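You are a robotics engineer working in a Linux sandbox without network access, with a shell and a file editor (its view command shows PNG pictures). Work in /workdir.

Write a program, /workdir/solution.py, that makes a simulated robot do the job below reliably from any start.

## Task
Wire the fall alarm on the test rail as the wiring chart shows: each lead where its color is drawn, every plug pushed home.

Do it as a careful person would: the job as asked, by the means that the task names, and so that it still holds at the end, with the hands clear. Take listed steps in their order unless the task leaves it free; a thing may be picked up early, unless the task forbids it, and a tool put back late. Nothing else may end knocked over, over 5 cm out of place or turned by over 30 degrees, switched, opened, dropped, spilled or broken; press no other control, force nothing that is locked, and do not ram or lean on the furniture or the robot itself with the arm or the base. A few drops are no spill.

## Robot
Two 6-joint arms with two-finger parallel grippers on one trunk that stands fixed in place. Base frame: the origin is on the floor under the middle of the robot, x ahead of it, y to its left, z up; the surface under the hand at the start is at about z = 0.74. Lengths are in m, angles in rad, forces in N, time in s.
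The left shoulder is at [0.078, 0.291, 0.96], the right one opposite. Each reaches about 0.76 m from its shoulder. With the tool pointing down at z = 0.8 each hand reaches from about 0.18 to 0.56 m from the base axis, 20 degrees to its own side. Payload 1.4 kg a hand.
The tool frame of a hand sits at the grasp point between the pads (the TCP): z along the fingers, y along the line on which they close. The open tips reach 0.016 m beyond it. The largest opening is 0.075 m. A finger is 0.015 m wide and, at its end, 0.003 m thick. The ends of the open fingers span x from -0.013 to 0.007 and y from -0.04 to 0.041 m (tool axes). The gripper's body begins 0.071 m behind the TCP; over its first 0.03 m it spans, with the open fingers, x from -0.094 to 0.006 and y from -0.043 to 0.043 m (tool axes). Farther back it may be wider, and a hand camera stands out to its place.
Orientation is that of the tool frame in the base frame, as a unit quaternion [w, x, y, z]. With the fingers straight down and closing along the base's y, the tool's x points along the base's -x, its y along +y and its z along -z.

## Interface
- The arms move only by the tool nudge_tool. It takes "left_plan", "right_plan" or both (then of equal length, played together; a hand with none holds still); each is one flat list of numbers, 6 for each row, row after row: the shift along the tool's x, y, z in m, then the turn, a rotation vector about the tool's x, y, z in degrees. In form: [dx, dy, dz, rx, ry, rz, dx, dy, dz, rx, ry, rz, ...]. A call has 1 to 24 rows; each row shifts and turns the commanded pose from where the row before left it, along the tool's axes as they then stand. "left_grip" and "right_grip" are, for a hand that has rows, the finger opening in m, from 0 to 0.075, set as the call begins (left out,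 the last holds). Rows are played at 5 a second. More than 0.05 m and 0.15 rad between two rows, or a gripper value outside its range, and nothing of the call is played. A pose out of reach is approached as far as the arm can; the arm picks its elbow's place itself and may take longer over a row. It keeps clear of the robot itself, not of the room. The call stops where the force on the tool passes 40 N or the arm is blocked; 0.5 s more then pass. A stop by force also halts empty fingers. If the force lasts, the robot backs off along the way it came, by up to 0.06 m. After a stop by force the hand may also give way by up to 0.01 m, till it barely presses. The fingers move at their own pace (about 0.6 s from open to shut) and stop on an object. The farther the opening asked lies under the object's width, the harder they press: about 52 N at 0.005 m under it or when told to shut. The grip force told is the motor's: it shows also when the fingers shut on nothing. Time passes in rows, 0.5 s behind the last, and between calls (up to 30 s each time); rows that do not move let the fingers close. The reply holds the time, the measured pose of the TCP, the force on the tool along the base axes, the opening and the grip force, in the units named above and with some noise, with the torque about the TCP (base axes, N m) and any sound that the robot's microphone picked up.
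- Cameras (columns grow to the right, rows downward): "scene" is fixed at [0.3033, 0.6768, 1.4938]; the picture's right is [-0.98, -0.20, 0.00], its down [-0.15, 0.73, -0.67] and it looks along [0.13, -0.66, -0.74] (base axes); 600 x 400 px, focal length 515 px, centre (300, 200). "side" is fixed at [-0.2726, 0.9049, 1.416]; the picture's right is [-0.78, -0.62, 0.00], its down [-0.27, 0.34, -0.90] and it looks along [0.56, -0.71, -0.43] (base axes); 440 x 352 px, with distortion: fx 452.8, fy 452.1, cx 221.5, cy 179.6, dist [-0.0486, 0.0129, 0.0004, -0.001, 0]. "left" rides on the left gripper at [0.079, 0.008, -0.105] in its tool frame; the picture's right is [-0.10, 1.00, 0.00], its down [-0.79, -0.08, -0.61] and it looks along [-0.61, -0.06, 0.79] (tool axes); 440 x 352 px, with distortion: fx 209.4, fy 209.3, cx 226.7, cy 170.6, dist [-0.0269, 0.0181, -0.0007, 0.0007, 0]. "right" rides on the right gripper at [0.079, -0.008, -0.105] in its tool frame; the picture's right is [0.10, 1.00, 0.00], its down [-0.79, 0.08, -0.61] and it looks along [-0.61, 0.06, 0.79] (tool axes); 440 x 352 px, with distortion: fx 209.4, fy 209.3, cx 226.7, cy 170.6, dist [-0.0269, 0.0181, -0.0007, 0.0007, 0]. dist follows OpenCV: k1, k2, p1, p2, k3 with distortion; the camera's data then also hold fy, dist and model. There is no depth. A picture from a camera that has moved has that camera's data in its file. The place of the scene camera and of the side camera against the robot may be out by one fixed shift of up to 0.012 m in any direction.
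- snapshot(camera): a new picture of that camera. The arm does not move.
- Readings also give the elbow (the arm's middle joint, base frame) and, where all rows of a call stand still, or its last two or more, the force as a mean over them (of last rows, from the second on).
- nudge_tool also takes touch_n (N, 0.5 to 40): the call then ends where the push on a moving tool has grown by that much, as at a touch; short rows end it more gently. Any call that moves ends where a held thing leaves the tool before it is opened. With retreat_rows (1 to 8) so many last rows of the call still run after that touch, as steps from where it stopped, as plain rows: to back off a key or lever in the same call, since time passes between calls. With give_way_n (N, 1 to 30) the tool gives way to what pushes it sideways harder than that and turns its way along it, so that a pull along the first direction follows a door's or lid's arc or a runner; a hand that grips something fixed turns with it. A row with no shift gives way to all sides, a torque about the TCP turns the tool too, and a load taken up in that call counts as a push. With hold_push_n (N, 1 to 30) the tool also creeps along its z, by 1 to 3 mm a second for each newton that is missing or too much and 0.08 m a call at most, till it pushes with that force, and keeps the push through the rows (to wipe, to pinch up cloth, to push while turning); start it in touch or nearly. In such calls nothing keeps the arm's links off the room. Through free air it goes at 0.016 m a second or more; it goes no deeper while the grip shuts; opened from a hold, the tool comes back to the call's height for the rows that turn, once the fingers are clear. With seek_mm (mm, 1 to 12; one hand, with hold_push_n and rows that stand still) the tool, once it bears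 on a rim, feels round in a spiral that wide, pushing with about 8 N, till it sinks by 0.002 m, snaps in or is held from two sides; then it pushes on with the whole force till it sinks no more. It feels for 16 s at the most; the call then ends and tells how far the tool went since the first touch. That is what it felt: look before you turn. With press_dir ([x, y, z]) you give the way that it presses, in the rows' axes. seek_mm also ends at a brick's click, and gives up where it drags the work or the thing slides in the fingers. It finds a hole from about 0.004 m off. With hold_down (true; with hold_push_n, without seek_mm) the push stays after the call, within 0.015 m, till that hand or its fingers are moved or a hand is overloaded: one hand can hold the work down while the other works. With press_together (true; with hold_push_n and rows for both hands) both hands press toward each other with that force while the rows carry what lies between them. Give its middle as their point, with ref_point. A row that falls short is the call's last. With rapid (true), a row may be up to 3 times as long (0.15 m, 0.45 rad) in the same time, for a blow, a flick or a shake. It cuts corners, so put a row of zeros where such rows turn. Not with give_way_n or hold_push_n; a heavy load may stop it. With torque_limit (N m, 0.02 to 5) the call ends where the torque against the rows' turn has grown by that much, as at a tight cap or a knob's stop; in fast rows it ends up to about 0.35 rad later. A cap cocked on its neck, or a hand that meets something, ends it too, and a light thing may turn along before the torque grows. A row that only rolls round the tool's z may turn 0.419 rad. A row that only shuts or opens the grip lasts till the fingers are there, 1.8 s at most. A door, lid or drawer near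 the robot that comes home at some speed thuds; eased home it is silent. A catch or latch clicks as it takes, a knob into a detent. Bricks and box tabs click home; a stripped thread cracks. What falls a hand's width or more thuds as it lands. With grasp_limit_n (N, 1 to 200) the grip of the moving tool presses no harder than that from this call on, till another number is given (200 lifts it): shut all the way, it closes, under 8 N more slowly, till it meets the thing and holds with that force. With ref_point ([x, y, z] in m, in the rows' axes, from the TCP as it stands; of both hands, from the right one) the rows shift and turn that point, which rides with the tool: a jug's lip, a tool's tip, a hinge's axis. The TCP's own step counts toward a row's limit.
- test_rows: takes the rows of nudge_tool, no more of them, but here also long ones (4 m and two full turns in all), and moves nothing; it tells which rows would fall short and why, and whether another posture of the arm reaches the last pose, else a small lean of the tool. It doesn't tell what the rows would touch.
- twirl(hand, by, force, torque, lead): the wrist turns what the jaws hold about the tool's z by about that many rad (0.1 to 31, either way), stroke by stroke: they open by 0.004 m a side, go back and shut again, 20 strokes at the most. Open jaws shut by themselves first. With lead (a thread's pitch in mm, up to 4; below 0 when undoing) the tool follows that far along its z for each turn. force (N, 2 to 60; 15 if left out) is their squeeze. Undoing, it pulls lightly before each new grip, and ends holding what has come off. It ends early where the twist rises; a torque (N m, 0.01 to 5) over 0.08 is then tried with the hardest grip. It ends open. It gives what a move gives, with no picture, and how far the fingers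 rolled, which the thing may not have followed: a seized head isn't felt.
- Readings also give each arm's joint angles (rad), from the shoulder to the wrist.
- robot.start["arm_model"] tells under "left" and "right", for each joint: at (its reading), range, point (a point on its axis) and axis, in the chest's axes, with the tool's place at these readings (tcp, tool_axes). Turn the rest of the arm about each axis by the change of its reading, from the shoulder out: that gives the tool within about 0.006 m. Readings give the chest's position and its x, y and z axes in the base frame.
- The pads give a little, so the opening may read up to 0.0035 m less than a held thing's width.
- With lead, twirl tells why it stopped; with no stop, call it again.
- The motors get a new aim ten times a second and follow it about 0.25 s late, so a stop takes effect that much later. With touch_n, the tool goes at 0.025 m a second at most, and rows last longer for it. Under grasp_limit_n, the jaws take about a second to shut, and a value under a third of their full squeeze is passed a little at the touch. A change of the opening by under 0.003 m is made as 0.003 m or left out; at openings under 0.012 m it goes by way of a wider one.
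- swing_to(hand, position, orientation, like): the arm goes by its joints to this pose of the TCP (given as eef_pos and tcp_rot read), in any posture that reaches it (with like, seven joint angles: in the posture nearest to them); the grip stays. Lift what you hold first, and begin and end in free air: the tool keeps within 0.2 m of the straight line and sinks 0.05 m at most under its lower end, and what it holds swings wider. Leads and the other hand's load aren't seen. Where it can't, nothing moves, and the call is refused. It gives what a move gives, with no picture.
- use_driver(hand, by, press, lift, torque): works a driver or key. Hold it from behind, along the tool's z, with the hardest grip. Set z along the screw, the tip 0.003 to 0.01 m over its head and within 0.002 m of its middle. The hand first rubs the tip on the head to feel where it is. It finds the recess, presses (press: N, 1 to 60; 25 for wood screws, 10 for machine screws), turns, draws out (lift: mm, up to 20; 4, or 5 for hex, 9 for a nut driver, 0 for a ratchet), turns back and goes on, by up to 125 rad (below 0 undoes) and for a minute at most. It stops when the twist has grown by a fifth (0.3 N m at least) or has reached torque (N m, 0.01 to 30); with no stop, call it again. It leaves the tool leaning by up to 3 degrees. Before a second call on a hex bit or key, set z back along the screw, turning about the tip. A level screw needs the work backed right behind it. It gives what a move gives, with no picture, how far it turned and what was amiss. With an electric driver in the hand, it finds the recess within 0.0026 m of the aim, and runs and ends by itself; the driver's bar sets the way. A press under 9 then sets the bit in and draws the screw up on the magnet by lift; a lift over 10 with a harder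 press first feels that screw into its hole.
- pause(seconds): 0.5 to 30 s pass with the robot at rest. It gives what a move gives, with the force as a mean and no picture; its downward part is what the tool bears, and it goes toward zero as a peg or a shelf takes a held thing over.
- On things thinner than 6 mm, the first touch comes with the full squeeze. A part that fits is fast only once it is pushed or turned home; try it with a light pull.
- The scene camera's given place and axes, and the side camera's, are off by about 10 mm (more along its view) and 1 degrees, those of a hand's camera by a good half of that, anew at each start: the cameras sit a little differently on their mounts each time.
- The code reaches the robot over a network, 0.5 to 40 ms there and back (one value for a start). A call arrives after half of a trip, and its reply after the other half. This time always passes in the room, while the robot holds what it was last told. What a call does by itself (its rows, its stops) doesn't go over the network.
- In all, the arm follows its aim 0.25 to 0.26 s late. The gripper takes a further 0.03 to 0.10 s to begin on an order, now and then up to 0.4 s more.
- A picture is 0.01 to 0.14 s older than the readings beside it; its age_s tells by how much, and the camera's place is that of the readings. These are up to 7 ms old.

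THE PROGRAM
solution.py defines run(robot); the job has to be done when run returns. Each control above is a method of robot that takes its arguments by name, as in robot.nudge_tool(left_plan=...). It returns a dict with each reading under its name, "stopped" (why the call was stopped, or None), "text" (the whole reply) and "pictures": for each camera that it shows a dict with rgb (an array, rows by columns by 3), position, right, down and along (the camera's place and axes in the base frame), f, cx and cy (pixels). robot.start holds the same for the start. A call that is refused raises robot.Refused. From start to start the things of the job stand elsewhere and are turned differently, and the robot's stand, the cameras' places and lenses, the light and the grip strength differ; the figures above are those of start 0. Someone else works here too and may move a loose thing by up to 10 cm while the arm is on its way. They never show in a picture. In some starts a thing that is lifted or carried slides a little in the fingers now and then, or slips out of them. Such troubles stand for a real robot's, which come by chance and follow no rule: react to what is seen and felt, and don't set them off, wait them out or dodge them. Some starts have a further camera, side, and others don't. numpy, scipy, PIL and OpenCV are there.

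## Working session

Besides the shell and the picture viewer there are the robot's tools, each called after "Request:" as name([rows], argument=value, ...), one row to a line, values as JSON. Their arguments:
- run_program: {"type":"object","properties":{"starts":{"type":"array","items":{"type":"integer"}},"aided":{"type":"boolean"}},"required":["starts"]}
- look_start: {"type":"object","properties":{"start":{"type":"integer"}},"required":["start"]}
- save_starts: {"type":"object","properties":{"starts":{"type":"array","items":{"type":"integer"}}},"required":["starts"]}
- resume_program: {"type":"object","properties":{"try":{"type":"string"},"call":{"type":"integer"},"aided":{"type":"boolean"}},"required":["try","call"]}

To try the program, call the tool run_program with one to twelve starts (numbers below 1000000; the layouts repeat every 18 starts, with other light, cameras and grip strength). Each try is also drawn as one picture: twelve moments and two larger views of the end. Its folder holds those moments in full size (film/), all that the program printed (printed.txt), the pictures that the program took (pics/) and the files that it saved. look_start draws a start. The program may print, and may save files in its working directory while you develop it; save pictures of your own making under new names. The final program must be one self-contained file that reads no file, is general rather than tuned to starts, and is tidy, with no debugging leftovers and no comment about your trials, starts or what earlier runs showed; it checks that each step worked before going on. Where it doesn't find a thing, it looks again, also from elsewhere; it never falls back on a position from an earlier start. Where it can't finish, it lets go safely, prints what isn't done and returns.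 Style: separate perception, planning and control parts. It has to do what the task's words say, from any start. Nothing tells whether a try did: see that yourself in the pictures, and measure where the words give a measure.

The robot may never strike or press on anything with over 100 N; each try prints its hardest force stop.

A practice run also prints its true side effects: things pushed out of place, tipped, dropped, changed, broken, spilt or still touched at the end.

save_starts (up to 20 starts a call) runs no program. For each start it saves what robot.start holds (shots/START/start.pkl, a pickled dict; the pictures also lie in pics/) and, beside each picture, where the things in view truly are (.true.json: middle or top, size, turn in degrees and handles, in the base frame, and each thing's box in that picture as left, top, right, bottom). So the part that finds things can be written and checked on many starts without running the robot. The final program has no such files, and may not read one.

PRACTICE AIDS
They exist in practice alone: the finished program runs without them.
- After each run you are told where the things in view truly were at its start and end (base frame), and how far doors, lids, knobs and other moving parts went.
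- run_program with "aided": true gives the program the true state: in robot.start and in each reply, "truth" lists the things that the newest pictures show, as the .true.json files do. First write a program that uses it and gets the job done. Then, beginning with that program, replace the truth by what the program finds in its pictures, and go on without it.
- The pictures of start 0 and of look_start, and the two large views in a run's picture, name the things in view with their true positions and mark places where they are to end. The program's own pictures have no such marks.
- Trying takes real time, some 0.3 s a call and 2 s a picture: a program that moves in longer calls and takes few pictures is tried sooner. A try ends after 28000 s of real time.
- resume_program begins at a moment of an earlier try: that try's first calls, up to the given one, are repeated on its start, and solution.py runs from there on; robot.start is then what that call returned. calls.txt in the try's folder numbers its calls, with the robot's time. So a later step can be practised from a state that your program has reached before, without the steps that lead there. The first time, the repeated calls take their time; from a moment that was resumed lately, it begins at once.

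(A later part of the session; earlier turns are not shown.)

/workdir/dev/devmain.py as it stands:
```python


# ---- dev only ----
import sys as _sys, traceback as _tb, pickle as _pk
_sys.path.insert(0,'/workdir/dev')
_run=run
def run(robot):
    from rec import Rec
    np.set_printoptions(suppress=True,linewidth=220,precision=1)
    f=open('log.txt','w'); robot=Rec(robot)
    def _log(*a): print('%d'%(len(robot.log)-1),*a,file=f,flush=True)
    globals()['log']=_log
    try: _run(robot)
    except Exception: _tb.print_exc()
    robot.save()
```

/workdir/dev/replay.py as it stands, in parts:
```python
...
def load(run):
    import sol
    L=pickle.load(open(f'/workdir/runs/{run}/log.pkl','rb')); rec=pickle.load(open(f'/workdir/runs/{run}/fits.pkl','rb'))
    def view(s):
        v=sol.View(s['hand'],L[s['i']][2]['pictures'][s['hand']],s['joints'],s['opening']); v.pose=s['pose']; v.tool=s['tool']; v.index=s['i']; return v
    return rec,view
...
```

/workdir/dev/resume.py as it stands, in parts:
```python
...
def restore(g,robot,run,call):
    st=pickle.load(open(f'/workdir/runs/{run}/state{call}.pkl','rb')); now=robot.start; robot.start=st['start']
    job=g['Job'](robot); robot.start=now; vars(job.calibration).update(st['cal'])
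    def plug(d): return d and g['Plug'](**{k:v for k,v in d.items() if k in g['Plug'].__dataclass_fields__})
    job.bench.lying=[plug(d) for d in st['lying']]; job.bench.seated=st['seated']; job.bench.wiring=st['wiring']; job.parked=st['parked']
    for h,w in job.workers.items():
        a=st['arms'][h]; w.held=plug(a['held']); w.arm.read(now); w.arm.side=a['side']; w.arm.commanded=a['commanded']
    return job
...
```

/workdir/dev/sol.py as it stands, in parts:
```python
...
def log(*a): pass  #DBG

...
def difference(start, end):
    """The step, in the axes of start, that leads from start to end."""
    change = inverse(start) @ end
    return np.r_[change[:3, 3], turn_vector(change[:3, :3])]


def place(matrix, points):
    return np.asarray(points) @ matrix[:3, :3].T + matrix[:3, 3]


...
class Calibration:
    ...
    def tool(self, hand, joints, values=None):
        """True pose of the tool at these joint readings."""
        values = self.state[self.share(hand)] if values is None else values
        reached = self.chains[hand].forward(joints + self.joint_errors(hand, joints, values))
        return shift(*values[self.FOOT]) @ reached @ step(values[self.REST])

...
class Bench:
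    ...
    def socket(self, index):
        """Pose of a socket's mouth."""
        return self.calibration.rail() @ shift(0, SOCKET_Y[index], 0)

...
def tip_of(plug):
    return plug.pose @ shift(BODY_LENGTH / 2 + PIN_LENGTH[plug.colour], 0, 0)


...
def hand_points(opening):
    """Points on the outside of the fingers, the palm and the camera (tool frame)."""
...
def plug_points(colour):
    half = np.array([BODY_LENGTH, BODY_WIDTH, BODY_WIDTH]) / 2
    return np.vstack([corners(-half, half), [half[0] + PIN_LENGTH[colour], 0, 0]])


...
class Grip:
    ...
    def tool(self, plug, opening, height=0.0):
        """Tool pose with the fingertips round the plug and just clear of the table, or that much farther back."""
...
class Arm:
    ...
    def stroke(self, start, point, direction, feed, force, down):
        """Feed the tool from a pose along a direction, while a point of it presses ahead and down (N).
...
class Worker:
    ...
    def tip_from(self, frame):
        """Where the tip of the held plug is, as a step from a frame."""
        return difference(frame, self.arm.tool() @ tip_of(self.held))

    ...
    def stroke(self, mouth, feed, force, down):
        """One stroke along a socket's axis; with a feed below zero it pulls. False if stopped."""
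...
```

```bash
cd /workdir; sed -n 305,378p src/p7_job.py; echo ------; sed -n 145,190p src/p5_planning.py
```

```text
            if self.seat(socket):
                return True
        raise Failure("the plug does not find its socket")

    def seat(self, socket, was_home=False):
        """Push the held plug home and let go. False where it has been drawn back instead, for another try.

        A plug that goes in, but will not snap home, most likely pinches a lead, and has to be freed of it.
        """
        stalls = self.bench.stalls
        entered = self.push(socket, self.STROKES + self.HARD_STROKES * (stalls[socket] >= self.MOST_STALLS))
        self.arm.snapped |= was_home and self.gap(socket) < PINCH_GAP
        stalls[socket] += entered and not self.arm.snapped
        if self.arm.snapped or (entered and stalls[socket] > 2 * self.MOST_STALLS) or not self.draw_back(socket):
            self.leave(socket)
            return True
        log("   STALL" if entered else "   miss")  #DBG
        if entered:
            self.unwind(socket, self.bench.side_of_partner(socket) * (1 if stalls[socket] % 3 else -1))
            if stalls[socket] % 2 == 0:
                raise Failure("a lead is in the way of the plug")
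        return False

    def press_home(self, socket):
        """Take hold of a plug that stands out of its socket, and push it again. It may have to be drawn out."""
        plug = Plug(self.bench.seated[socket], self.bench.home(socket) @ shift(-self.bench.proud[socket], 0, 0))
        grip, was_home = Grip(self.hand), socket in self.bench.snapped
        self.travel(shift(-0.012, 0, HOVER) @ grip.tool(plug.pose, PICK_OPENING), PICK_OPENING)
        self.take(plug, grip, self.look())
        self.bench.vacate(socket)
        self.seat(socket, was_home)

    def line_up(self, socket, aim):
        """Lead the pin along the socket's axis, measuring and correcting, until its tip has entered."""
        def mouth(depth):
            return self.bench.socket(socket) @ shift(depth, *aim)

        def creep(depth, **options):
            self.arm.follow([self.arm.small_step(mouth(depth), tip_of(self.held), self.TOLERANCES)], **options)
            log("   at", depth, self.tip_from(mouth(0)) * S, self.arm.force)  #DBG

        for depth in (-0.014, -0.011, -0.008, -0.006, -0.005, -0.004):
            if depth in (-0.014, -0.008):
                self.check_held()
            error = self.tip_from(mouth(0))
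            if depth > -0.010 and error[0] > -0.011 and np.hypot(*error[1:3]) < 0.0008:
                break
            creep(depth, pace=0.004, still=3)
        self.check_grip()
        creep(min(0.006, PIN_LENGTH[self.held.colour] / 3), pace=0.0012, still=1)

    def stroke(self, mouth, feed, force, down):
        """One stroke along a socket's axis; with a feed below zero it pulls. False if stopped."""
        depth, beside = self.tip_from(mouth)[:2]
        free = self.arm.stroke(self.tool_for(mouth @ shift(depth, beside, 0)), tip_of(self.held)[:3, 3],
                               mouth[:3, 0] * np.sign(feed), abs(feed), force, down)
        log("   push", force, down, self.tip_from(mouth) * S, "room %.1f" % (1e3 * self.planner.clearance(place(self.arm.tool(), hand_points(BODY_WIDTH)))))  #DBG
        self.check_grip()
        return free

    def push(self, socket, strokes):
        """Push the pin in, harder from stroke to stroke, until it snaps. False where it may have missed the hole."""
        mouth, length = self.bench.socket(socket), PIN_LENGTH[self.held.colour]
        self.arm.snapped = False
        least = length / 4 - 0.0025
        for forces in strokes:
            free = self.stroke(mouth, np.clip(length - 0.002 - self.tip_from(mouth)[0], 0.004, 0.012), *forces)
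            if self.arm.snapped:
                self.stroke(mouth, 0.003, *self.LAST_STROKE)
                return True
            tip = self.tip_from(mouth)
            if tip[0] < least or np.hypot(*tip[1:3]) > np.clip(tip[0], 0.006, 0.0075):
                return False
            if tip[0] > 0.005 and abs(tip[2]) > 0.003 and forces == self.STROKES[0]:
------
        log("   under", [colour for colour in buried if buried[colour]])  #DBG

        def cost(job):
            plug, socket = job
            total = 2 * doubt(plug) + 0.6 * len(setbacks(plug))
            if self.direct_grip(plug.pose, hands[socket]):
                bar = [-0.075, SOCKET_Y[socket] - 0.008, -0.04], [0, SOCKET_Y[socket] + 0.008, 0.008]
                total += sum(np.clip(2 - box_distance(space, *bar) / 0.008, 0, 2)
                             for other, space in spaces.items() if other.colour != plug.colour)
            else:
                total += 0.7
            if self.bench.loose(plug.colour) == 2:
                other = self.bench.partner(socket)
                total += buried[plug.colour] + self.cost_of_beginning(plug, socket, hands[other])
                total += 0.7 * self.overhang(plug.colour, [socket, other])
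            return total

        jobs = itertools.product(self.bench.lying, self.bench.empty())
        return min(((plug, socket) for plug, socket in jobs if self.bench.wiring[socket] == plug.colour),
                   key=cost, default=None)

    def cost_of_beginning(self, plug, socket, later_hands):
        """How ill it suits to begin a lead with this plug and socket; its mate is then left to the later hands.

        The plug nearer to the rail goes first, unless its mate lies close to the stand or would get under the lead.
        The left plug goes to the left socket, so that the lead is not twisted, unless no hand could then take the mate.
        """
        pair = sorted((other for other in self.bench.lying if other.colour == plug.colour), key=lambda p: p.pose[0, 3])
        first = pair[0] if pair[0].pose[0, 3] < self.STAND[1][0] + 0.09 else pair[-1]
        total = (0.3 - 8 * place(inverse(self.calibration.rail()), pair[-1].pose[:3, 3])[0] + 0.4 * (plug is not first)
                 + 2 * distance(plug.pose @ shift(-0.1, 0, 0), self.bench.socket(socket)))
        mate = min((other for other in pair if other is not plug), key=doubt, default=None)
        if mate is None:
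            return total
        twisted = place(inverse(plug.pose), mate.pose[:3, 3])[1] * self.bench.side_of_partner(socket) < 0
        awkward = all(self.reach(hand, Grip(hand).tool(mate.pose, PICK_OPENING)) is None for hand in later_hands)
        return total + 0.35 * twisted + 0.95 * awkward + self.overrun(plug, socket, mate)

    def overrun(self, plug, socket, mate):
        """How surely the lead will come to lie across the mate, once this plug is in the socket (0 to 1)."""
        bends = [place(self.bench.socket(socket), [back, 0, 0]) for back in (-0.045, -0.09)]
        bends.append(place(plug.pose, [-0.17, 0, 0]))
        lead = np.vstack([np.linspace(*ends, 40) for ends in zip(bends, bends[1:])])
        gap = np.linalg.norm((lead[:, None] - place(mate.pose, patch(-0.035, 0.04, 0)))[..., :2], axis=2).min()
        return np.clip(2 - gap / 0.018, 0, 1)
```

```bash
cd /workdir; cat dev/rec.py; cat dev/resume.py; cat dev/mkexp.sh; cat /tmp/full.py; ls runs/028_start94; grep -n "^30[0-6]\|^45[4-9]" runs/028_start94/calls.txt | cut -c1-400
```

```text
"""dev only: wraps the robot and logs every call (pictures stay in pics/ too)."""
import pickle, time, numpy as np
class Rec:
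    def __init__(s,robot):
        s._r=robot; s.start=robot.start; s.Refused=robot.Refused; s.log=[('start',{},robot.start)]
    def __getattr__(s,name):
        f=getattr(s._r,name)
        def g(**kw):
            r=f(**kw); s.log.append((name,kw,r)); return r
        return g
    def save(s): pickle.dump(s.log,open('log.pkl','wb'))
"""dev only: python3 dev/resume.py RUN CALL..: caches the program's state after these calls; restore() rebuilds a Job from it"""
import sys,pickle,types,copy,numpy as np
def plain(p): return None if p is None else dict(vars(p))
def capture(run,calls):
    L=pickle.load(open(f'/workdir/runs/{run}/log.pkl','rb'))
    src=open(f'/workdir/runs/{run}/solution.py').read().split('# ---- dev only')[0]
    m=types.ModuleType('old'); sys.modules['old']=m; exec(src,m.__dict__); jobs=[]
    init=m.Job.__init__
    def hook(s,r): init(s,r); jobs.append(s)
    m.Job.__init__=hook
    class Stop(BaseException): pass
    class R:
        start=L[0][2]; Refused=RuntimeError; i=0; done=False
        def __getattr__(s,name):
            def f(**kw):
                if R.done: raise Stop
                if R.i in calls:
                    j=jobs[0]; c=j.calibration
                    st=dict(start=L[0][2],cal={k:getattr(c,k) for k in ('state','covariance','mount','read_mount','last_joints')},
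                        lying=[plain(p) for p in j.bench.lying],seated=j.bench.seated,wiring=getattr(j,'wiring',None) or j.bench.wiring,parked=j.parked,
                        arms={h:dict(held=plain(w.held),side=w.arm.side,commanded=w.arm.commanded) for h,w in j.workers.items()})
                    pickle.dump(st,open(f'/workdir/runs/{run}/state{R.i}.pkl','wb'))
                    if R.i==max(calls): R.done=True; raise Stop
                R.i+=1; assert L[R.i][0]==name,(R.i,name); return L[R.i][2]
            return f
    try: m.run(R())
    except Stop: pass
def restore(g,robot,run,call):
    st=pickle.load(open(f'/workdir/runs/{run}/state{call}.pkl','rb')); now=robot.start; robot.start=st['start']
    job=g['Job'](robot); robot.start=now; vars(job.calibration).update(st['cal'])
    def plug(d): return d and g['Plug'](**{k:v for k,v in d.items() if k in g['Plug'].__dataclass_fields__})
    job.bench.lying=[plug(d) for d in st['lying']]; job.bench.seated=st['seated']; job.bench.wiring=st['wiring']; job.parked=st['parked']
    for h,w in job.workers.items():
        a=st['arms'][h]; w.held=plug(a['held']); w.arm.read(now); w.arm.side=a['side']; w.arm.commanded=a['commanded']
    return job
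if __name__=='__main__': capture(sys.argv[1],[int(a) for a in sys.argv[2:]])
#!/bin/bash
# mkexp.sh FILE: solution.py = sol + FILE (which redefines run) + dev logging
cd /workdir; cat src/p*.py > dev/sol.py; (cat dev/sol.py; echo; echo "import sys; sys.path.insert(0,'/workdir/dev'); from resume import restore"; cat $1; cat dev/devmain.py) > solution.py; python3 -m py_compile solution.py
import sys,pickle,cv2,numpy as np
ims=[]
for spec in sys.argv[2:]:
    run,calls=spec.split(':'); L=pickle.load(open(f'/workdir/runs/{run}/log.pkl','rb'))
    for c in map(int,calls.split(',')):
        while not L[c][2].get('pictures'): c-=1
        im=np.ascontiguousarray(list(L[c][2]['pictures'].values())[0]['rgb'][::-1,::-1]).astype(np.uint8)
        cv2.putText(im,f'{run[-2:]} {c}',(4,345),0,0.5,(255,0,255),1); ims.append(im)
n=int(sys.argv[1]); ims+=[np.zeros_like(ims[0])]*(-len(ims)%n)
cv2.imwrite('/workdir/v/m.png',np.vstack([np.hstack(ims[i:i+n]) for i in range(0,len(ims),n)])[...,::-1])
calls.txt
film
film.png
log.pkl
log.txt
pics
printed.txt
solution.py
300:300 568.8 s nudge_tool
301:301 573.7 s nudge_tool
302:302 577.3 s nudge_tool
303:303 581.4 s nudge_tool
304:304 584.7 s nudge_tool
305:305 585.5 s nudge_tool
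306:306 587.2 s nudge_tool
454:454 847.7 s nudge_tool
455:455 852.6 s nudge_tool
456:456 856.4 s nudge_tool
457:457 860.5 s nudge_tool
458:458 863.5 s nudge_tool
459:459 864.3 s nudge_tool
```

```bash
cd /workdir; cat > /tmp/l94.py <<'E'
import pickle,numpy as np,sys
L=pickle.load(open(f'/workdir/runs/{sys.argv[1]}/log.pkl','rb'))
for c in map(int,sys.argv[2:]):
    n,kw,r=L[c]
    print(c,n,r['text'][:900].replace('\n',' | '))
    for k,v in kw.items():
        if 'plan' in k: print(np.round(np.array(v).reshape(-1,6)*[1e3,1e3,1e3,1,1,1],1))
E
python3 /tmp/l94.py 028_start94 303 304 458 | cut -c1-1200; cat runs/028_start94/printed.txt | tail -5; grep -h "push \(4\|12\|20\|26\) 0" -B1 runs/02[458]_*/log.txt | cut -c1-100 | head -150
```

```text
303 nudge_tool clock: 581.4 | left_eef_pos: [0.2718, 0.425, 0.999] | left_tcp_rot: [0.005, -0.006, 1.0, 0.012] | left_wrist_force: [-0.5, -0.3, -0.4] | left_mean force: [-0.47, -0.43, -0.15] | left_moment: [0.02, 0.03, -0.01] | left_grip_width: 0.027 | left_grasp_force: 0.0 | left_joint angles: [-0.447, 0.031, 0.0, 1.717, 1.374, 1.588, -0.435] | left_elbow: [0.086, 0.3118, 1.224] | right_eef_pos: [0.497, -0.2546, 0.8017] | right_tcp_rot: [0.387, -0.031, 0.922, 0.005] | right_wrist_force: [5.5, 0.2, -6.7] | right_mean force: [6.22, 0.38, -6.77] | right_moment: [0.02, 0.24, 0.04] | right_grip_width: 0.014 | right_grasp_force: 58.6 | right_joint angles: [0.12, 0.464, 0.0, 2.225, -0.34, 1.623, 0.031] | right_elbow: [0.197, -0.2829, 1.1961] | right joints allow a turn about the tool's z of: [2.094, -2.094] | chest position: [0.0003, -0.0001, 0.9601] | chest axes: [[1.0, 0.0, -0.0003], [0.0, 1.0, 0.0001], [0.0003, -0.0001, 1.0]]
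[[ 34.    0.9  -2.5  -0.4   7.1  -0.5]
 [ 33.5   1.   -2.1  -0.4   7.1  -0.5]
 [ 32.9   1.1  -1.7  -0.4   7.1  -0.4]
 [  0.    0.    0.    0.    0.    0. ]
 [ -6.6  -0.7  -5.2   1.   -2.2   0.9]
 [  2.1   0.1  -1.    0.    0.   -0. ]
 [  2.1   0.1  -1.    0.    0.   -0. ]
 [  2.1   0.1  -1.    0.    0.   -0. ]
 [  2.1   0.1  -1.    0.    0.   -0. ]
 [  2.1   0.1  -1.    0.    0.   -0. ]
 [  2.1   0.1  -1.    0.    0.   -0. ]
 [  2.1   0.1  -1.    0.    0.   -0. ]
 [  2.1   0.1  -1.    0.    0.   -0. ]
 [-35.8  -0.3   2.6  -0.1  -6.3   0.2]
 [-35.9  -0.5   3.3  -0.   -6.3   0.2]
 [-35.8  -0.8   4.    0.   -6.3   0.2]
 [  0.    0.    0.    0.    0.    0. ]
 [  0.    0.    0.    0.    0.    0. ]]
304 nudge_tool clock: 584.7 | left_eef_pos: [0.2717, 0.4252, 0.9991] | left_tcp_rot: [0.005, -0.006, 1.0, 0.013] | left_wrist_force: [0.4, 1.6, 0.3] | left_moment: [-0.02, -0.01, 0.0] | left_grip_width: 0.027 | left_grasp_force: 0.1 | left_joint angles: [-0.447, 0.031, 0.0, 1.716, 1.374, 1.59, -0.433] | left_elbow: [0.086, 0.3118, 1.224] | right_eef_pos: [0.4074, -0.2585, 0.7643] | right_tcp_rot: [0.229, -0.039, 0.973, 0.0] | right_wrist_force: [0.2, -0.6, 0.5] | right_moment: [-0.01, 0.04, 0.01] | right_grip_width: 0.014 | right_grasp_force: 58.9 | right_joint angles: [0.134, 0.429, 0.0, 2.304, -0.052, 1.614, 0.044] | right_elbow: [0.189, -0.2831, 1.2001] | right joints allow a turn about the tool's z of: [2.094, -2.094] | chest position: [-0.0, -0.0001, 0.9601] | chest axes: [[1.0, 0.0, 0.0], [0.0, 1.0, 0.0], [0.0, 0.0, 1.0]] | stops so far: 1, the hardest at 49 N | stopped in row 14 (right hand): the force on the tool passed its limit at 49
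[[ 34.1   0.5  -3.5  -0.3   6.9  -0.5]
 [ 33.7   0.6  -3.   -0.3   6.9  -0.4]
 [ 33.2   0.7  -2.6  -0.3   6.9  -0.4]
 [ 32.7   0.8  -2.2  -0.3   6.9  -0.3]
 [ 32.2   0.8  -1.9  -0.3   6.9  -0.3]
 [  0.    0.    0.    0.    0.    0. ]
 [ -5.2  -1.   -4.3   1.1  -2.2   0.8]
 [  2.2   0.1  -0.6   0.    0.   -0. ]
 [  2.2   0.1  -0.6   0.    0.   -0. ]
 [  2.2   0.1  -0.6   0.    0.   -0. ]
 [  2.2   0.1  -0.6   0.    0.   -0. ]
 [  2.2   0.1  -0.6   0.    0.   -0. ]
 [  2.2   0.1  -0.6   0.    0.   -0. ]
 [  2.2   0.1  -0.6   0.    0.   -0. ]
 [  2.2   0.1  -0.6   0.    0.   -0. ]
 [-34.7  -0.1   0.4  -0.   -6.5   0.3]
 [-35.   -0.3   1.   -0.   -6.5   0.3]
 [-35.2  -0.5   1.6   0.   -6.5   0.3]
 [-35.3  -0.6   2.2   0.1  -6.5   0.3]
 [-35.4  -0.8   2.8   0.1  -6.5   0.3]
 [  0.    0.    0.    0.    0.    0. ]
 [  0.    0.    0.    0.    0.    0. ]]
458 nudge_tool clock: 863.5 | left_eef_pos: [0.2716, 0.4251, 0.9991] | left_tcp_rot: [0.005, -0.006, 1.0, 0.012] | left_wrist_force: [0.0, 0.4, 0.1] | left_moment: [0.03, -0.01, 0.0] | left_grip_width: 0.027 | left_grasp_force: 0.0 | left_joint angles: [-0.447, 0.031, 0.0, 1.717, 1.374, 1.588, -0.435] | left_elbow: [0.086, 0.3118, 1.224] | right_eef_pos: [0.4117, -0.2593, 0.7683] | right_tcp_rot: [0.228, -0.034, 0.973, 0.007] | right_wrist_force: [0.0, 0.2, 2.5] | right_moment: [-0.01, -0.04, 0.01] | right_grip_width: 0.0142 | right_grasp_force: 58.7 | right_joint angles: [0.122, 0.428, 0.0, 2.283, -0.028, 1.597, 0.045] | right_elbow: [0.1877, -0.284, 1.1999] | right joints allow a turn about the tool's z of: [2.094, -2.094] | chest position: [-0.0, -0.0001, 0.9601] | chest axes: [[1.0, 0.0, 0.0], [0.0, 1.0, 0.0], [0.0, 0.0, 1.0]] | stops so far: 2, the hardest at 82 N | stopped in row 13 (right hand): the force on the tool passed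 its limit at
[[ 35.6   0.5  -4.2  -0.3   7.1  -0.4]
 [ 35.2   0.6  -3.6  -0.3   7.1  -0.4]
 [ 34.8   0.6  -3.1  -0.3   7.1  -0.3]
 [ 34.3   0.7  -2.7  -0.3   7.1  -0.3]
 [ 33.8   0.8  -2.3  -0.3   7.1  -0.2]
 [  0.    0.    0.    0.    0.    0. ]
 [ -5.   -1.   -4.1   1.1  -2.2   0.8]
 [  2.2   0.1  -0.5   0.    0.   -0. ]
 [  2.3   0.   -0.5   0.    0.   -0. ]
 [  2.3   0.   -0.5   0.    0.   -0. ]
 [  2.3   0.1  -0.5   0.    0.   -0. ]
 [  2.3   0.   -0.5   0.    0.   -0. ]
 [  2.3   0.   -0.5   0.    0.   -0. ]
 [  2.3   0.   -0.5   0.    0.   -0. ]
 [  2.3   0.   -0.5   0.    0.   -0. ]
 [-35.4   0.1   0.1  -0.1  -6.7   0.2]
 [-35.7  -0.1   0.7  -0.   -6.7   0.2]
 [-35.9  -0.2   1.3  -0.   -6.7   0.3]
 [-36.1  -0.4   2.    0.   -6.7   0.3]
 [-36.2  -0.5   2.7   0.1  -6.7   0.3]
 [  0.    0.    0.    0.    0.    0. ]
 [  0.    0.    0.    0.    0.    0. ]]
failures [('aken by the other hand', 'red'), ('in the way of the plug', 'red'), ('es not find its socket', 'red'), ('no longer where it was', 'yellow')] {} t=1086
348    push 8 3 [ 3.  -0.9  0.3 -0.   0.2  0.2] room 39.4
349    push 4 0 [-9.7 -1.1 -3.8  0.   1.1  0.1] room 50.0
--
264    push 8 3 [18.8 -1.3  9.2 -0.4 -2.7  1. ] room 8.3
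265    push 4 0 [ 3.6  2.8 -1.2  0.5  1.   0.3] room 20.2
266    push 12 0 [-8.5  3.6 -1.5 -0.3  1.   0.2] room 32.2
--
284    push 20 15 [17.9 -4.4 -6.9 -0.3  1.   0.1] room 4.6
285    push 4 0 [ 5.7 -2.5 -6.1  0.4  1.  -0.1] room 16.8
286    push 12 0 [-4.4 -2.6  0.1 -0.2  0.8 -0.1] room 27.7
--
302    push 8 3 [17.7 -0.3 10.2 -0.2 -2.3  0.6] room 7.1
303    push 4 0 [ 6.5 -0.7  1.   0.1  0.2  0.1] room 15.3
304    push 12 0 [ 0.5 -3.8  4.4 -0.5  0.3  0.2] room 21.3
--
322    push 20 10 [13.3 -7.2 -4.8  0.1  0.5 -0.3] room 10.3
323    push 4 0 [  0.3 -10.2  -6.1   0.2   1.5  -1.1] room 23.3
--
339    push 8 3 [12.9  5.8 14.1 -4.4 -4.1  1.8] room 9.8
340    push 4 0 [-2.7  4.3 -8.6  0.2  1.9 -1.1] room 25.9
--
358    push 20 10 [13.3 -5.  -8.1 -0.1  1.2 -0.1] room 9.6
359    push 4 0 [ -2.3  -3.2 -10.4   0.7   2.5  -0.5] room 25.2
--
455    push 20 6 [ 2.  -2.4 -5.7 -0.3  0.7 -0.1] room 24.1
456    push 4 0 [-10.3  -2.6  -4.8   0.1   1.1  -0.2] room 35.8
--
471    push 20 6 [ 2.1  0.2 -3.7 -0.1  0.7 -0.1] room 24.0
472    push 4 0 [-15.2   3.3  -7.5   0.4   1.4   0.1] room 39.7
--
83    push 20 15 [19.1 -0.5 -1.7  0.3 -0.3  0. ] room 5.6
84    push 4 0 [18.7 -0.3 -1.5 -0.  -1.9  0.1] room 7.0
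85    push 12 0 [11.2 -1.3  4.6 -0.4 -0.3 -0.1] room 14.6
86    push 20 0 [-2.4 -3.5 -1.8 -0.5  0.8 -0.3] room 24.6
--
115    push 20 6 [ 2.6  0.1 -5.6 -0.   0.6  0.1] room 7.4
116    push 4 0 [-6.9 -0.4 -4.8 -0.1  1.   0.1] room 16.4
--
93    push 8 3 [ 2.5  0.5 -3.5  0.   2.  -0.1] room 40.4
94    push 4 0 [-8.4  3.3 -4.5  0.2  1.4  0.4] room 51.4
--
108    push 8 3 [3.8 0.2 0.4 0.2 1.6 0.1] room 36.6
109    push 4 0 [-5.8  2.4 -2.9  0.1  0.6  0.4] room 46.4
--
125    push 8 3 [ 4.3 -1.5 -9.9 -0.1  3.  -0.4] room 35.8
126    push 4 0 [-5.7  0.5 -4.8  0.2  1.2 -0.2] room 48.3
--
348    push 8 3 [ 2.2  0.1 -1.   0.7  2.  -0.1] room 25.4
349    push 4 0 [-9.7 -1.3 -6.1  0.3  1.4 -0.3] room 33.7
--
49    push 8 3 [ 8.  -2.2 -9.9 -0.4  1.8 -0.4] room 39.4
50    push 4 0 [-1.6 -4.4 -6.3 -0.5  1.6 -0.2] room 49.1
--
66    push 8 3 [ 3.8 -0.7 -8.5  0.6  1.8 -0.7] room 44.6
67    push 4 0 [-5.9 -2.1 -3.4  0.1  0.7 -0.3] room 54.5
--
899    push 20 15 [26.6  1.2 -0.2  0.8 -0.4 -0.4] room 16.0
900    push 4 0 [24.5  0.5  0.2 -1.  -0.8  0.1] room 18.6
901    push 12 0 [18.7  1.1 -0.1 -1.2 -0.1  0. ] room 23.0
902    push 20 0 [-1.3  4.8 -7.6  0.3  2.7 -1.1] room 21.9
--
935    push 20 15 [22.   1.6  0.1  0.8  0.3 -0.3] room 21.3
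936    push 4 0 [20.6  0.5  1.5 -1.  -1.  -0. ] room 24.1
937    push 12 0 [19.7  0.1  1.9 -1.4 -0.7  0.3] room 25.0
938    push 20 0 [ -5.3   3.  -10.6   0.7   3.8  -1.5] room 23.5
--
978    push 20 15 [32.8 -0.4 -1.7 -0.6  0.4  0.2] room 9.5
979    push 4 0 [30.7  1.  -0.2  1.5 -0.9 -0.1] room 13.3
980    push 12 0 [ 5.2 -5.4 -7.6 -1.3  3.6  0.6] room 28.0
981    push 20 0 [ 0.1 -6.7 -2.9 -0.   1.7  0. ] room 34.0
--
1024    push 20 15 [26.4 -0.8 -0.1 -0.8  0.4  0.1] room 14.3
1025    push 4 0 [24.1  1.3  1.5  1.1 -0.9  0.3] room 18.0
1026    push 12 0 [20.3  0.6  1.   1.2 -0.8 -0.2] room 21.4
1027    push 20 0 [ 0.4 -0.3 -4.1 -0.4  2.9  1. ] room 28.2
--
1070    push 33 14 [28.  -2.7  0.3 -0.1 -0.  -0.5] room 13.0
1071    push 4 0 [26.5 -2.   1.2  1.8 -1.3 -0.1] room 14.7
1072    push 12 0 [24.2 -2.3  0.4  2.  -0.8 -0.2] room 16.9
1073    push 20 0 [ -0.2 -15.8 -15.4  -2.3   4.6   1. ] room 38.6
--
1108    push 33 14 [30.7 -1.8  1.7 -0.2 -0.3 -0.7] room 7.3
1109    push 4 0 [27.6 -1.   1.6  1.3 -0.6 -0.1] room 9.7
1110    push 12 0 [26.5 -0.9  1.5  1.6 -0.8 -0.6] room 11.1
1111    push 20 0 [  1.5 -13.7 -12.1  -1.9   4.    0.3] room 21.6
--
1165    push 33 14 [27.6 -1.5  1.1 -0.3 -0.4 -0.2] room 13.8
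1166    push 4 0 [26.  -1.2  1.4  1.3 -1.3 -0.1] room 15.4
1167    push 12 0 [24.1 -1.3  1.   2.1 -0.8 -0.6] room 17.2
1168    push 20 0 [ -0.8 -18.1 -14.6  -2.1   4.2   0.5] room 30.2
--
1230    push 33 14 [30.4 -2.2  0.6  0.2 -0.2 -0.6] room 9.1
1231    push 4 0 [27.9 -1.3  0.6  1.6 -0.9 -0.2] room 11.9
1232    push 12 0 [26.6 -1.1  0.7  1.5 -0.6 -0.3] room 12.8
1233    push 20 0 [  1.4 -12.9 -12.6  -2.1   4.1   0.6] room 24.0
--
502    push 20 15 [28.3  0.7 -1.8 -0.3 -0.4 -0.3] room 11.8
503    push 4 0 [27.3 -0.2 -0.2 -1.4 -2.2  0. ] room 15.5
504    push 12 0 [26.3 -0.9 -0.  -1.3 -1.7  0.3] room 16.1
505    push 20 0 [ 1.  -0.7 -9.3 -0.3  3.3 -0.2] room 25.9
--
137    push 8 3 [ 2.3  0.  -8.9 -0.3  1.4 -0.1] room 38.8
138    push 4 0 [-7.8  0.2 -1.3  0.1  0.3  0.1] room 51.1
--
152    push 8 3 [ 2.6 -1.2 -8.4 -0.   1.8 -0.3] room 38.2
153    push 4 0 [-7.4 -0.4 -1.2  0.2  0.5 -0.1] room 50.6
--
50    push 20 10 [ 8.8  0.8  1.3  0.5  0.  -0.1] room 12.1
51    push 4 0 [ 7.4 -0.2  1.6 -0.5 -1.8  0.6] room 14.8
52    push 12 0 [ 7.4  1.1  1.6 -0.4 -1.6  0.9] room 14.5
53    push 20 0 [-0.8  0.6 -0.3 -0.3  0.9  0.1] room 19.9
--
63    push 8 3 [  3.   -0.8 -10.2   0.1   1.9  -0.7] room 48.4
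64    push 4 0 [-9.5  0.1 -4.3  0.1  1.3 -0.4] room 61.0
--
601    push 20 10 [26.   1.7  0.7 -0.2 -0.6  0.2] room 24.2
602    push 4 0 [25.1  1.8  0.6  1.  -1.3 -0.5] room 23.3
603    push 12 0 [ 0.6 -1.1 -4.6 -0.5  3.   0.5] room 27.7
--
285    push 8 3 [ 2.  -2.2 -8.6  0.4  1.7 -0.6] room 23.7
286    push 4 0 [-10.5  -4.3  -4.3  -0.3   0.8  -0.5] room 26.1
--
301    push 20 10 [25.2 -1.2  1.1 -0.5  0.2  0. ] room 19.2
302    push 4 0 [23.9 -0.2  2.5 -0.1 -1.8 -0.1] room 22.8
303    push 12 0 [23.2 -0.1  2.6  0.  -1.9 -0.1] room 23.4
304    STOP right stopped in row 14 (right hand): the force on the tool passed its limit [ 0.2 -0.6 
304    push 20 0 [-74.2  -5.2 -48.4  -1.7  16.7   0.3] room 71.7
--
359    push 20 10 [26.2 -0.7  0.7 -0.   0.4 -0.2] room 11.1
360    push 4 0 [24.9 -0.7  1.9  0.4 -1.6 -0.3] room 13.9
361    push 12 0 [24.2 -0.   2.3  0.3 -1.5 -0.3] room 15.0
362    push 20 0 [-0.6  0.7 -9.2  0.   3.7 -0.1] room 23.7
--
455    push 20 10 [29.4 -0.5 -0.1 -0.2  0.2 -0.1] room 17.3
456    push 4 0 [28.  -0.5  1.3  0.2 -1.4 -0.2] room 20.6
457    push 12 0 [22.3 -0.1  0.6  0.2 -0.3 -0.1] room 23.7
458    STOP right stopped in row 13 (right hand): the force on the tool passed its limit [0.  0.2 2.
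458    push 20 0 [-66.4  -4.8 -46.1  -1.   16.    0.5] room 68.0
--
109    push 8 3 [ 2.6  0.2 -0.6  0.4  1.6 -0.1] room 37.5
110    push 4 0 [-7.   0.3 -3.4 -0.4  0.9  0.3] room 47.2
--
62    push 20 6 [ 3.3  0.4 -4.   0.   0.7 -0.2] room 17.0
63    push 4 0 [-0.4 -1.6 -3.8 -0.5 -0.8 -0.3] room 22.0
--
95    push 20 6 [ 2.7 -1.5 -4.5  0.4  0.7 -0.2] room 18.9
96    push 4 0 [-1.6 -2.1 -3.8 -0.1 -1.  -0. ] room 24.8
--
129    push 20 10 [ 8.3  0.3 -0.1 -0.4  0.6  0. ] room 14.2
130    push 4 0 [ 7.4 -0.7  1.  -0.8 -1.1  0.1] room 15.9
```

```bash
cd /workdir; time python3 dev/resume.py 028_start94 301 455 >/dev/null 2>&1; ls runs/028_start94; cat /tmp/exp_unw.py; cat dev/devmain.py; cat dev/build.sh
```

```text
calls.txt
film
film.png
log.pkl
log.txt
pics
printed.txt
solution.py
state301.pkl
state455.pkl
def run(robot):
    left = robot.start["left_grip_width"] < 0.02
    job = restore(globals(), robot, *(("025_start78", 883) if left else ("024_start68", 369)))
    job.bench.snapped = set(job.bench.seated)
    w = job.workers["left" if left else "right"]
    w.origin = w.arm.tool() @ w.held.pose
    def survey():
        try:
            try: w.deliver(4, [])
            finally:
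                if w.held: w.lay_down(job.planner.plugging_hands(4), [])
        except Failure as f: log("FAILURE", f)
    job.survey = survey; job.MOST_STEPS = 3
    job.work(); job.withdraw(); print(job.left_to_do(), job.bench.stalls)


# ---- dev only ----
import sys as _sys, traceback as _tb, pickle as _pk
_sys.path.insert(0,'/workdir/dev')
_run=run
def run(robot):
    from rec import Rec
    np.set_printoptions(suppress=True,linewidth=220,precision=1)
    f=open('log.txt','w'); robot=Rec(robot)
    def _log(*a): print('%d'%(len(robot.log)-1),*a,file=f,flush=True)
    globals()['log']=_log
    try: _run(robot)
    except Exception: _tb.print_exc()
    robot.save()
#!/bin/bash
# build.sh [dev|final]: dev -> solution.py with logging; final -> solution.py without
cd /workdir; cat src/p*.py > dev/sol.py
if [ "$1" = dev ]; then cat dev/sol.py dev/devmain.py > solution.py; fi
if [ "$1" = final ]; then grep -v '#DBG$' dev/sol.py | sed 's/except Failure as failure:  #KEEP/except Failure:/' > solution.py; fi
python3 -m pyflakes dev/sol.py 2>/dev/null; python3 -m py_compile dev/sol.py
real	1m2.138s
user	1m0.449s
sys	0m1.514s
```

```bash
cd /workdir; sed -n 372,385p src/p7_job.py; grep -h "JOIN\|STALL\|miss\|FAILURE\|REGRIP\|left \|TUG\|PRESS\|way round\|STRAY\|SEEK" runs/028_start94/log.txt | cut -c1-100
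```

```text
            if self.arm.snapped:
                self.stroke(mouth, 0.003, *self.LAST_STROKE)
                return True
            tip = self.tip_from(mouth)
            if tip[0] < least or np.hypot(*tip[1:3]) > np.clip(tip[0], 0.006, 0.0075):
                return False
            if tip[0] > 0.005 and abs(tip[2]) > 0.003 and forces == self.STROKES[0]:
                log("   caught")  #DBG
                self.held.pose = tipped(self.held, -tip[2])
            least = max(least, 0.005)
            if not free and self.planner.clearance(place(self.arm.tool(), hand_points(BODY_WIDTH))) < 0.003:
                break
        return self.tip_from(mouth)[0] > 0.004 + length / 3

11 survey left [28, 19, 4, 4, 20] [532.8  20.7 779.5  -5.5]
13    look left 11 [-0.7  0.2 -0.8  0.1 -0.1  0.1]
24 JOIN green 1 [-44.2 206.4 -32.1] -70 t=42
27    look left 16 [-0.8 -0.2 -2.2  0.2 -0.1 -0.2]
29    look left 0 [ 0.6  0.1  0.8 -0.2  0.   0. ]
31    look left 0 [ 0.  0.  0. -0.  0.  0.]
33    look left 0 [ 0.  0.  0. -0.  0.  0.]
37    look left 0 [ 0.  0.  0. -0.  0.  0.]
39    look left 13 [ 0.6 -1.  -1.3  0.2 -0.2  0.1]
41    look left 12 [-0.8  0.5 -0.8 -0.2 -0.4 -0.1]
44    look left 12 [ 0.3 -0.1  0.3  0.  -0.1 -0. ]
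52   left 1 snapped
55    look left 12 [ 0.9  0.2  0.1 -0.   0.3  0. ]
55 JOIN green 3 [-90.9 192.1 -32. ] -71 t=113
57    look left 13 [-0.7  1.2  0.   0.1  0.1 -0.2]
59    look left 3 [ 0.  -0.7 -0.  -0.3  0.2  0.4]
61    look left 0 [ 0.1  0.   0.   0.  -0.  -0. ]
64    look left 0 [ 0.1  0.   0.   0.  -0.  -0. ]
68    look left 0 [ 0.2  0.   0.   0.  -0.  -0. ]
70    look left 13 [ 0.5  1.3  0.5 -0.1  0.  -0.1]
72    look left 10 [-0.4 -1.8 -0.6  0.1 -0.3  0.2]
75    look left 9 [-0.   0.2 -0.2 -0.1  0.1  0. ]
82   left 3 snapped
85    look left 7 [ 0.2  1.9  1.  -0.   0.2 -0.2]
85 JOIN blue 2 [-64.3  36.2 -32. ] -102 t=171
87    look left 12 [-0.8  0.2 -0.3 -0.2  0.  -0. ]
89    look left 0 [ 0.6 -1.2 -0.2  0.2  0.1  0.1]
91    look left 0 [ 0. -0. -0.  0.  0.  0.]
94    look left 0 [ 0. -0. -0.  0.  0.  0.]
99    look left 3 [-0.1 -1.1  0.5 -0.   0.2 -0.1]
101    look left 3 [ 0.7  0.1 -0.9  0.4 -0.1  0. ]
103    look left 4 [-0.4 -0.4 -1.1 -0.1 -0.1 -0.2]
106    look left 4 [-0.3  0.3 -0.1 -0.3 -0.  -0. ]
115    miss
117    look left 6 [ 1.   0.9  0.8 -0.   0.2  0.1]
119    look left 5 [-1.   0.5 -0.5 -0.2 -0.3 -0.3]
122    look left 6 [-0.   0.1 -0.2 -0.1 -0.1  0. ]
130   left 0 snapped
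133    look left 4 [ 1.2 -1.2  0.5  0.2  0.2  0.1]
133 JOIN blue 2 [-112.7   46.   -32. ] -103 t=259
135    look left 14 [ 0.2 -0.5  0.  -0.   0.1  0.4]
138    look left 0 [-0.4  0.9  0.   0.  -0.1 -0.3]
140    look left 0 [-0.  0.  0.  0. -0. -0.]
142    look left 0 [-0.  0.  0.  0. -0. -0.]
145    look left 0 [-0.  0.  0.  0. -0. -0.]
148    look left 7 [ 0.2  0.9  0.  -0.1  0.  -0.1]
150    look left 6 [-0.2 -1.9 -0.6  0.2 -0.1  0.2]
153    look left 7 [-0.1 -0.4  0.1  0.1 -0.  -0.1]
162   left 2 snapped
165    look left 4 [-0.2  2.5  0.6 -0.4 -0.  -0.3]
165 JOIN black 9 [ -38.2 -233.3  -32. ] 54 t=318
190   left 9 snapped
193 JOIN black 7 [ -79.1 -196.   -32. ] 50 t=368
217   left 7 snapped
220 JOIN red 8 [-74.4 -92.9 -32. ] -100 t=416
224    look left 14 [ 1.1 -1.   0.7  0.1  0.4  0.5]
227    look left 0 [-0.6 -0.1 -0.7  0.1 -0.2 -0.2]
229    look left 0 [-0. -0. -0.  0. -0. -0.]
231    look left 0 [-0. -0. -0.  0. -0. -0.]
234    look left 0 [-0. -0. -0.  0. -0. -0.]
236    look left 11 [ 0.2  0.9  1.3 -0.2  0.3  0.2]
241    look left 10 [-0.1  0.3  0.2  0.   0.   0.1]
241 FAILURE the plug has to be taken by the other hand
241 JOIN red 6 [-24.7 -96.4 -32. ] -96 t=459
243    look left 10 [-0.5 -0.1 -0.7 -0.  -0.3 -0.1]
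273   left 6 snapped
276 JOIN red 8 [-91.8 -88.3 -32. ] -57 t=525
307    STALL
307    way round 1.0 80 0.11
319   REGRIP
345    miss
365    STALL
365    way round 1.0 80 0.11
382 FAILURE a lead is in the way of the plug
382 JOIN red 8 [ -49.8 -273.9  -32. ] 10 t=725
384 JOIN red 8 [ -66.7 -274.8  -32. ] 172 t=729
411    miss
427    miss
443    miss
461    STALL
461    way round -1.0 80 0.11
478 FAILURE the plug does not find its socket
478 JOIN yellow 5 [-126.4 -131.4  -32. ] 111 t=896
506   left 5 snapped
509 JOIN yellow 4 [-174.9 -140.9  -32. ] 108 t=952
511 FAILURE the plug is no longer where it was
511 JOIN yellow 4 [-205.5  -90.1  -32. ] 101 t=956
539   left 4 snapped
542 JOIN red 8 [-107.3 -228.6  -32. ] 0 t=1010
569   left 8 snapped
579    look left 4 [ 0.4 -0.5 -1.5  0.2  0.  -0. ]
581    look left 7 [-0.2  0.6  0.6 -0.  -0.  -0.2]
```

```bash
cd /workdir; cat src/p*.py > dev/sol.py; cat > /tmp/pull.py <<'E'
import sys,pickle,numpy as np
sys.path.insert(0,'/workdir/dev')
import sol
from resume import restore
sol.log=lambda *a:None
np.set_printoptions(suppress=True,precision=1,linewidth=200)
L=pickle.load(open('/workdir/runs/028_start94/log.pkl','rb'))
class R: start=L[301][2]; Refused=RuntimeError
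job=restore(vars(sol),R,'028_start94',301)
w=job.workers['right']; mouth=job.bench.socket(8)
print('tip',w.tip_from(mouth)*1e3,'table',sol.TABLE_Z)
def fake(commands,**k):
    pts=np.vstack([sol.hand_points(sol.BODY_WIDTH),sol.place(w.held.pose,sol.plug_points('red'))])
    out=[]
    for c in (commands[1],commands[-2],commands[-1]):
        t=job.calibration.tool('right',c); P=sol.place(t,pts)
        out.append((np.r_[sol.difference(mouth,t@sol.tip_of(w.held))[:3]*1e3,(P[:,2].min()-sol.TABLE_Z)*1e3]))
    print(*out); return True
w.arm.play=fake
for f,d in ((4,0),(8,0),(12,0),(20,0),(26,0),(8,-3),(10,-4),(12,-6),(12,-8),(14,-8),(14,-12),(16,-10),(16,-14),(20,-10),(20,-15),(20,-20)):
    print(f,d,end=' '); w.stroke(mouth,-0.012,f,d)
E
python3 /tmp/pull.py
```

```text
tip [25.2 -1.2  1.1 -8.5  3.4  0.1] table 0.74
4 0 [ -5.5  -2.1 -31.2   5. ] [-19.4  -3.9 -19.9  15. ] [19.2 -1.2 -0.  32. ]
8 0 [-39.7  -4.1 -52.6 -13.1] [-52.9  -6.2 -42.2  -3.7] [19.2 -1.2 -0.  32. ]
12 0 [-75.5  -6.5 -70.2 -30.7] [-88.2  -9.  -60.7 -21.2] [19.2 -1.2 -0.  32. ]
20 0 [-150.7  -12.   -93.1  -53.6] [-162.7  -15.4  -85.5  -46. ] [19.2 -1.2 -0.  32. ]
26 0 [-208.2  -16.8  -99.4  -59.9] [-220.1  -20.8  -93.3  -53.8] [19.2 -1.2 -0.  32. ]
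8 -3 [-36.6  -3.7 -47.6  -8.2] [-49.9  -5.8 -37.3   0.8] [19.2 -1.2 -0.  32. ]
10 -4 [-53.2  -4.7 -55.5 -16. ] [-66.3  -7.  -45.7  -6.2] [19.2 -1.2 -0.  32. ]
12 -6 [-69.   -5.7 -61.  -21.5] [-81.9  -8.2 -51.7 -12.2] [19.2 -1.2 -0.  32. ]
12 -8 [-66.9  -5.5 -57.9 -18.4] [-79.9  -7.9 -48.7  -9.2] [19.2 -1.2 -0.  32. ]
14 -8 [-85.1  -6.8 -65.8 -26.3] [-97.8  -9.4 -57.1 -17.6] [19.2 -1.2 -0.  32. ]
14 -12 [-80.8  -6.3 -59.8 -20.3] [-93.7  -8.9 -51.3 -11.8] [19.2 -1.2 -0.  32. ]
16 -10 [-101.3   -7.9  -69.8  -30.3] [-113.9  -10.7  -61.7  -22.2] [19.2 -1.2 -0.  32. ]
16 -14 [-97.   -7.4 -64.1 -24.6] [-109.7  -10.2  -56.2  -16.7] [19.2 -1.2 -0.  32. ]
20 -10 [-138.9  -10.9  -80.8  -41.3] [-151.2  -14.1  -73.7  -34.2] [19.2 -1.2 -0.  32. ]
20 -15 [-133.2  -10.3  -74.5  -35. ] [-145.6  -13.5  -67.6  -28.1] [19.2 -1.2 -0.  32. ]
20 -20 [-127.6   -9.7  -68.   -28.5] [-140.2  -12.9  -61.4  -21.9] [19.2 -1.2 -0.  32. ]
```

```bash
cd /workdir; python3 /tmp/full.py 4 028_start94:295,309,311,313,315,317,319,321,450,463,465,467,469,471,473,478
```

```text
(no output)
```

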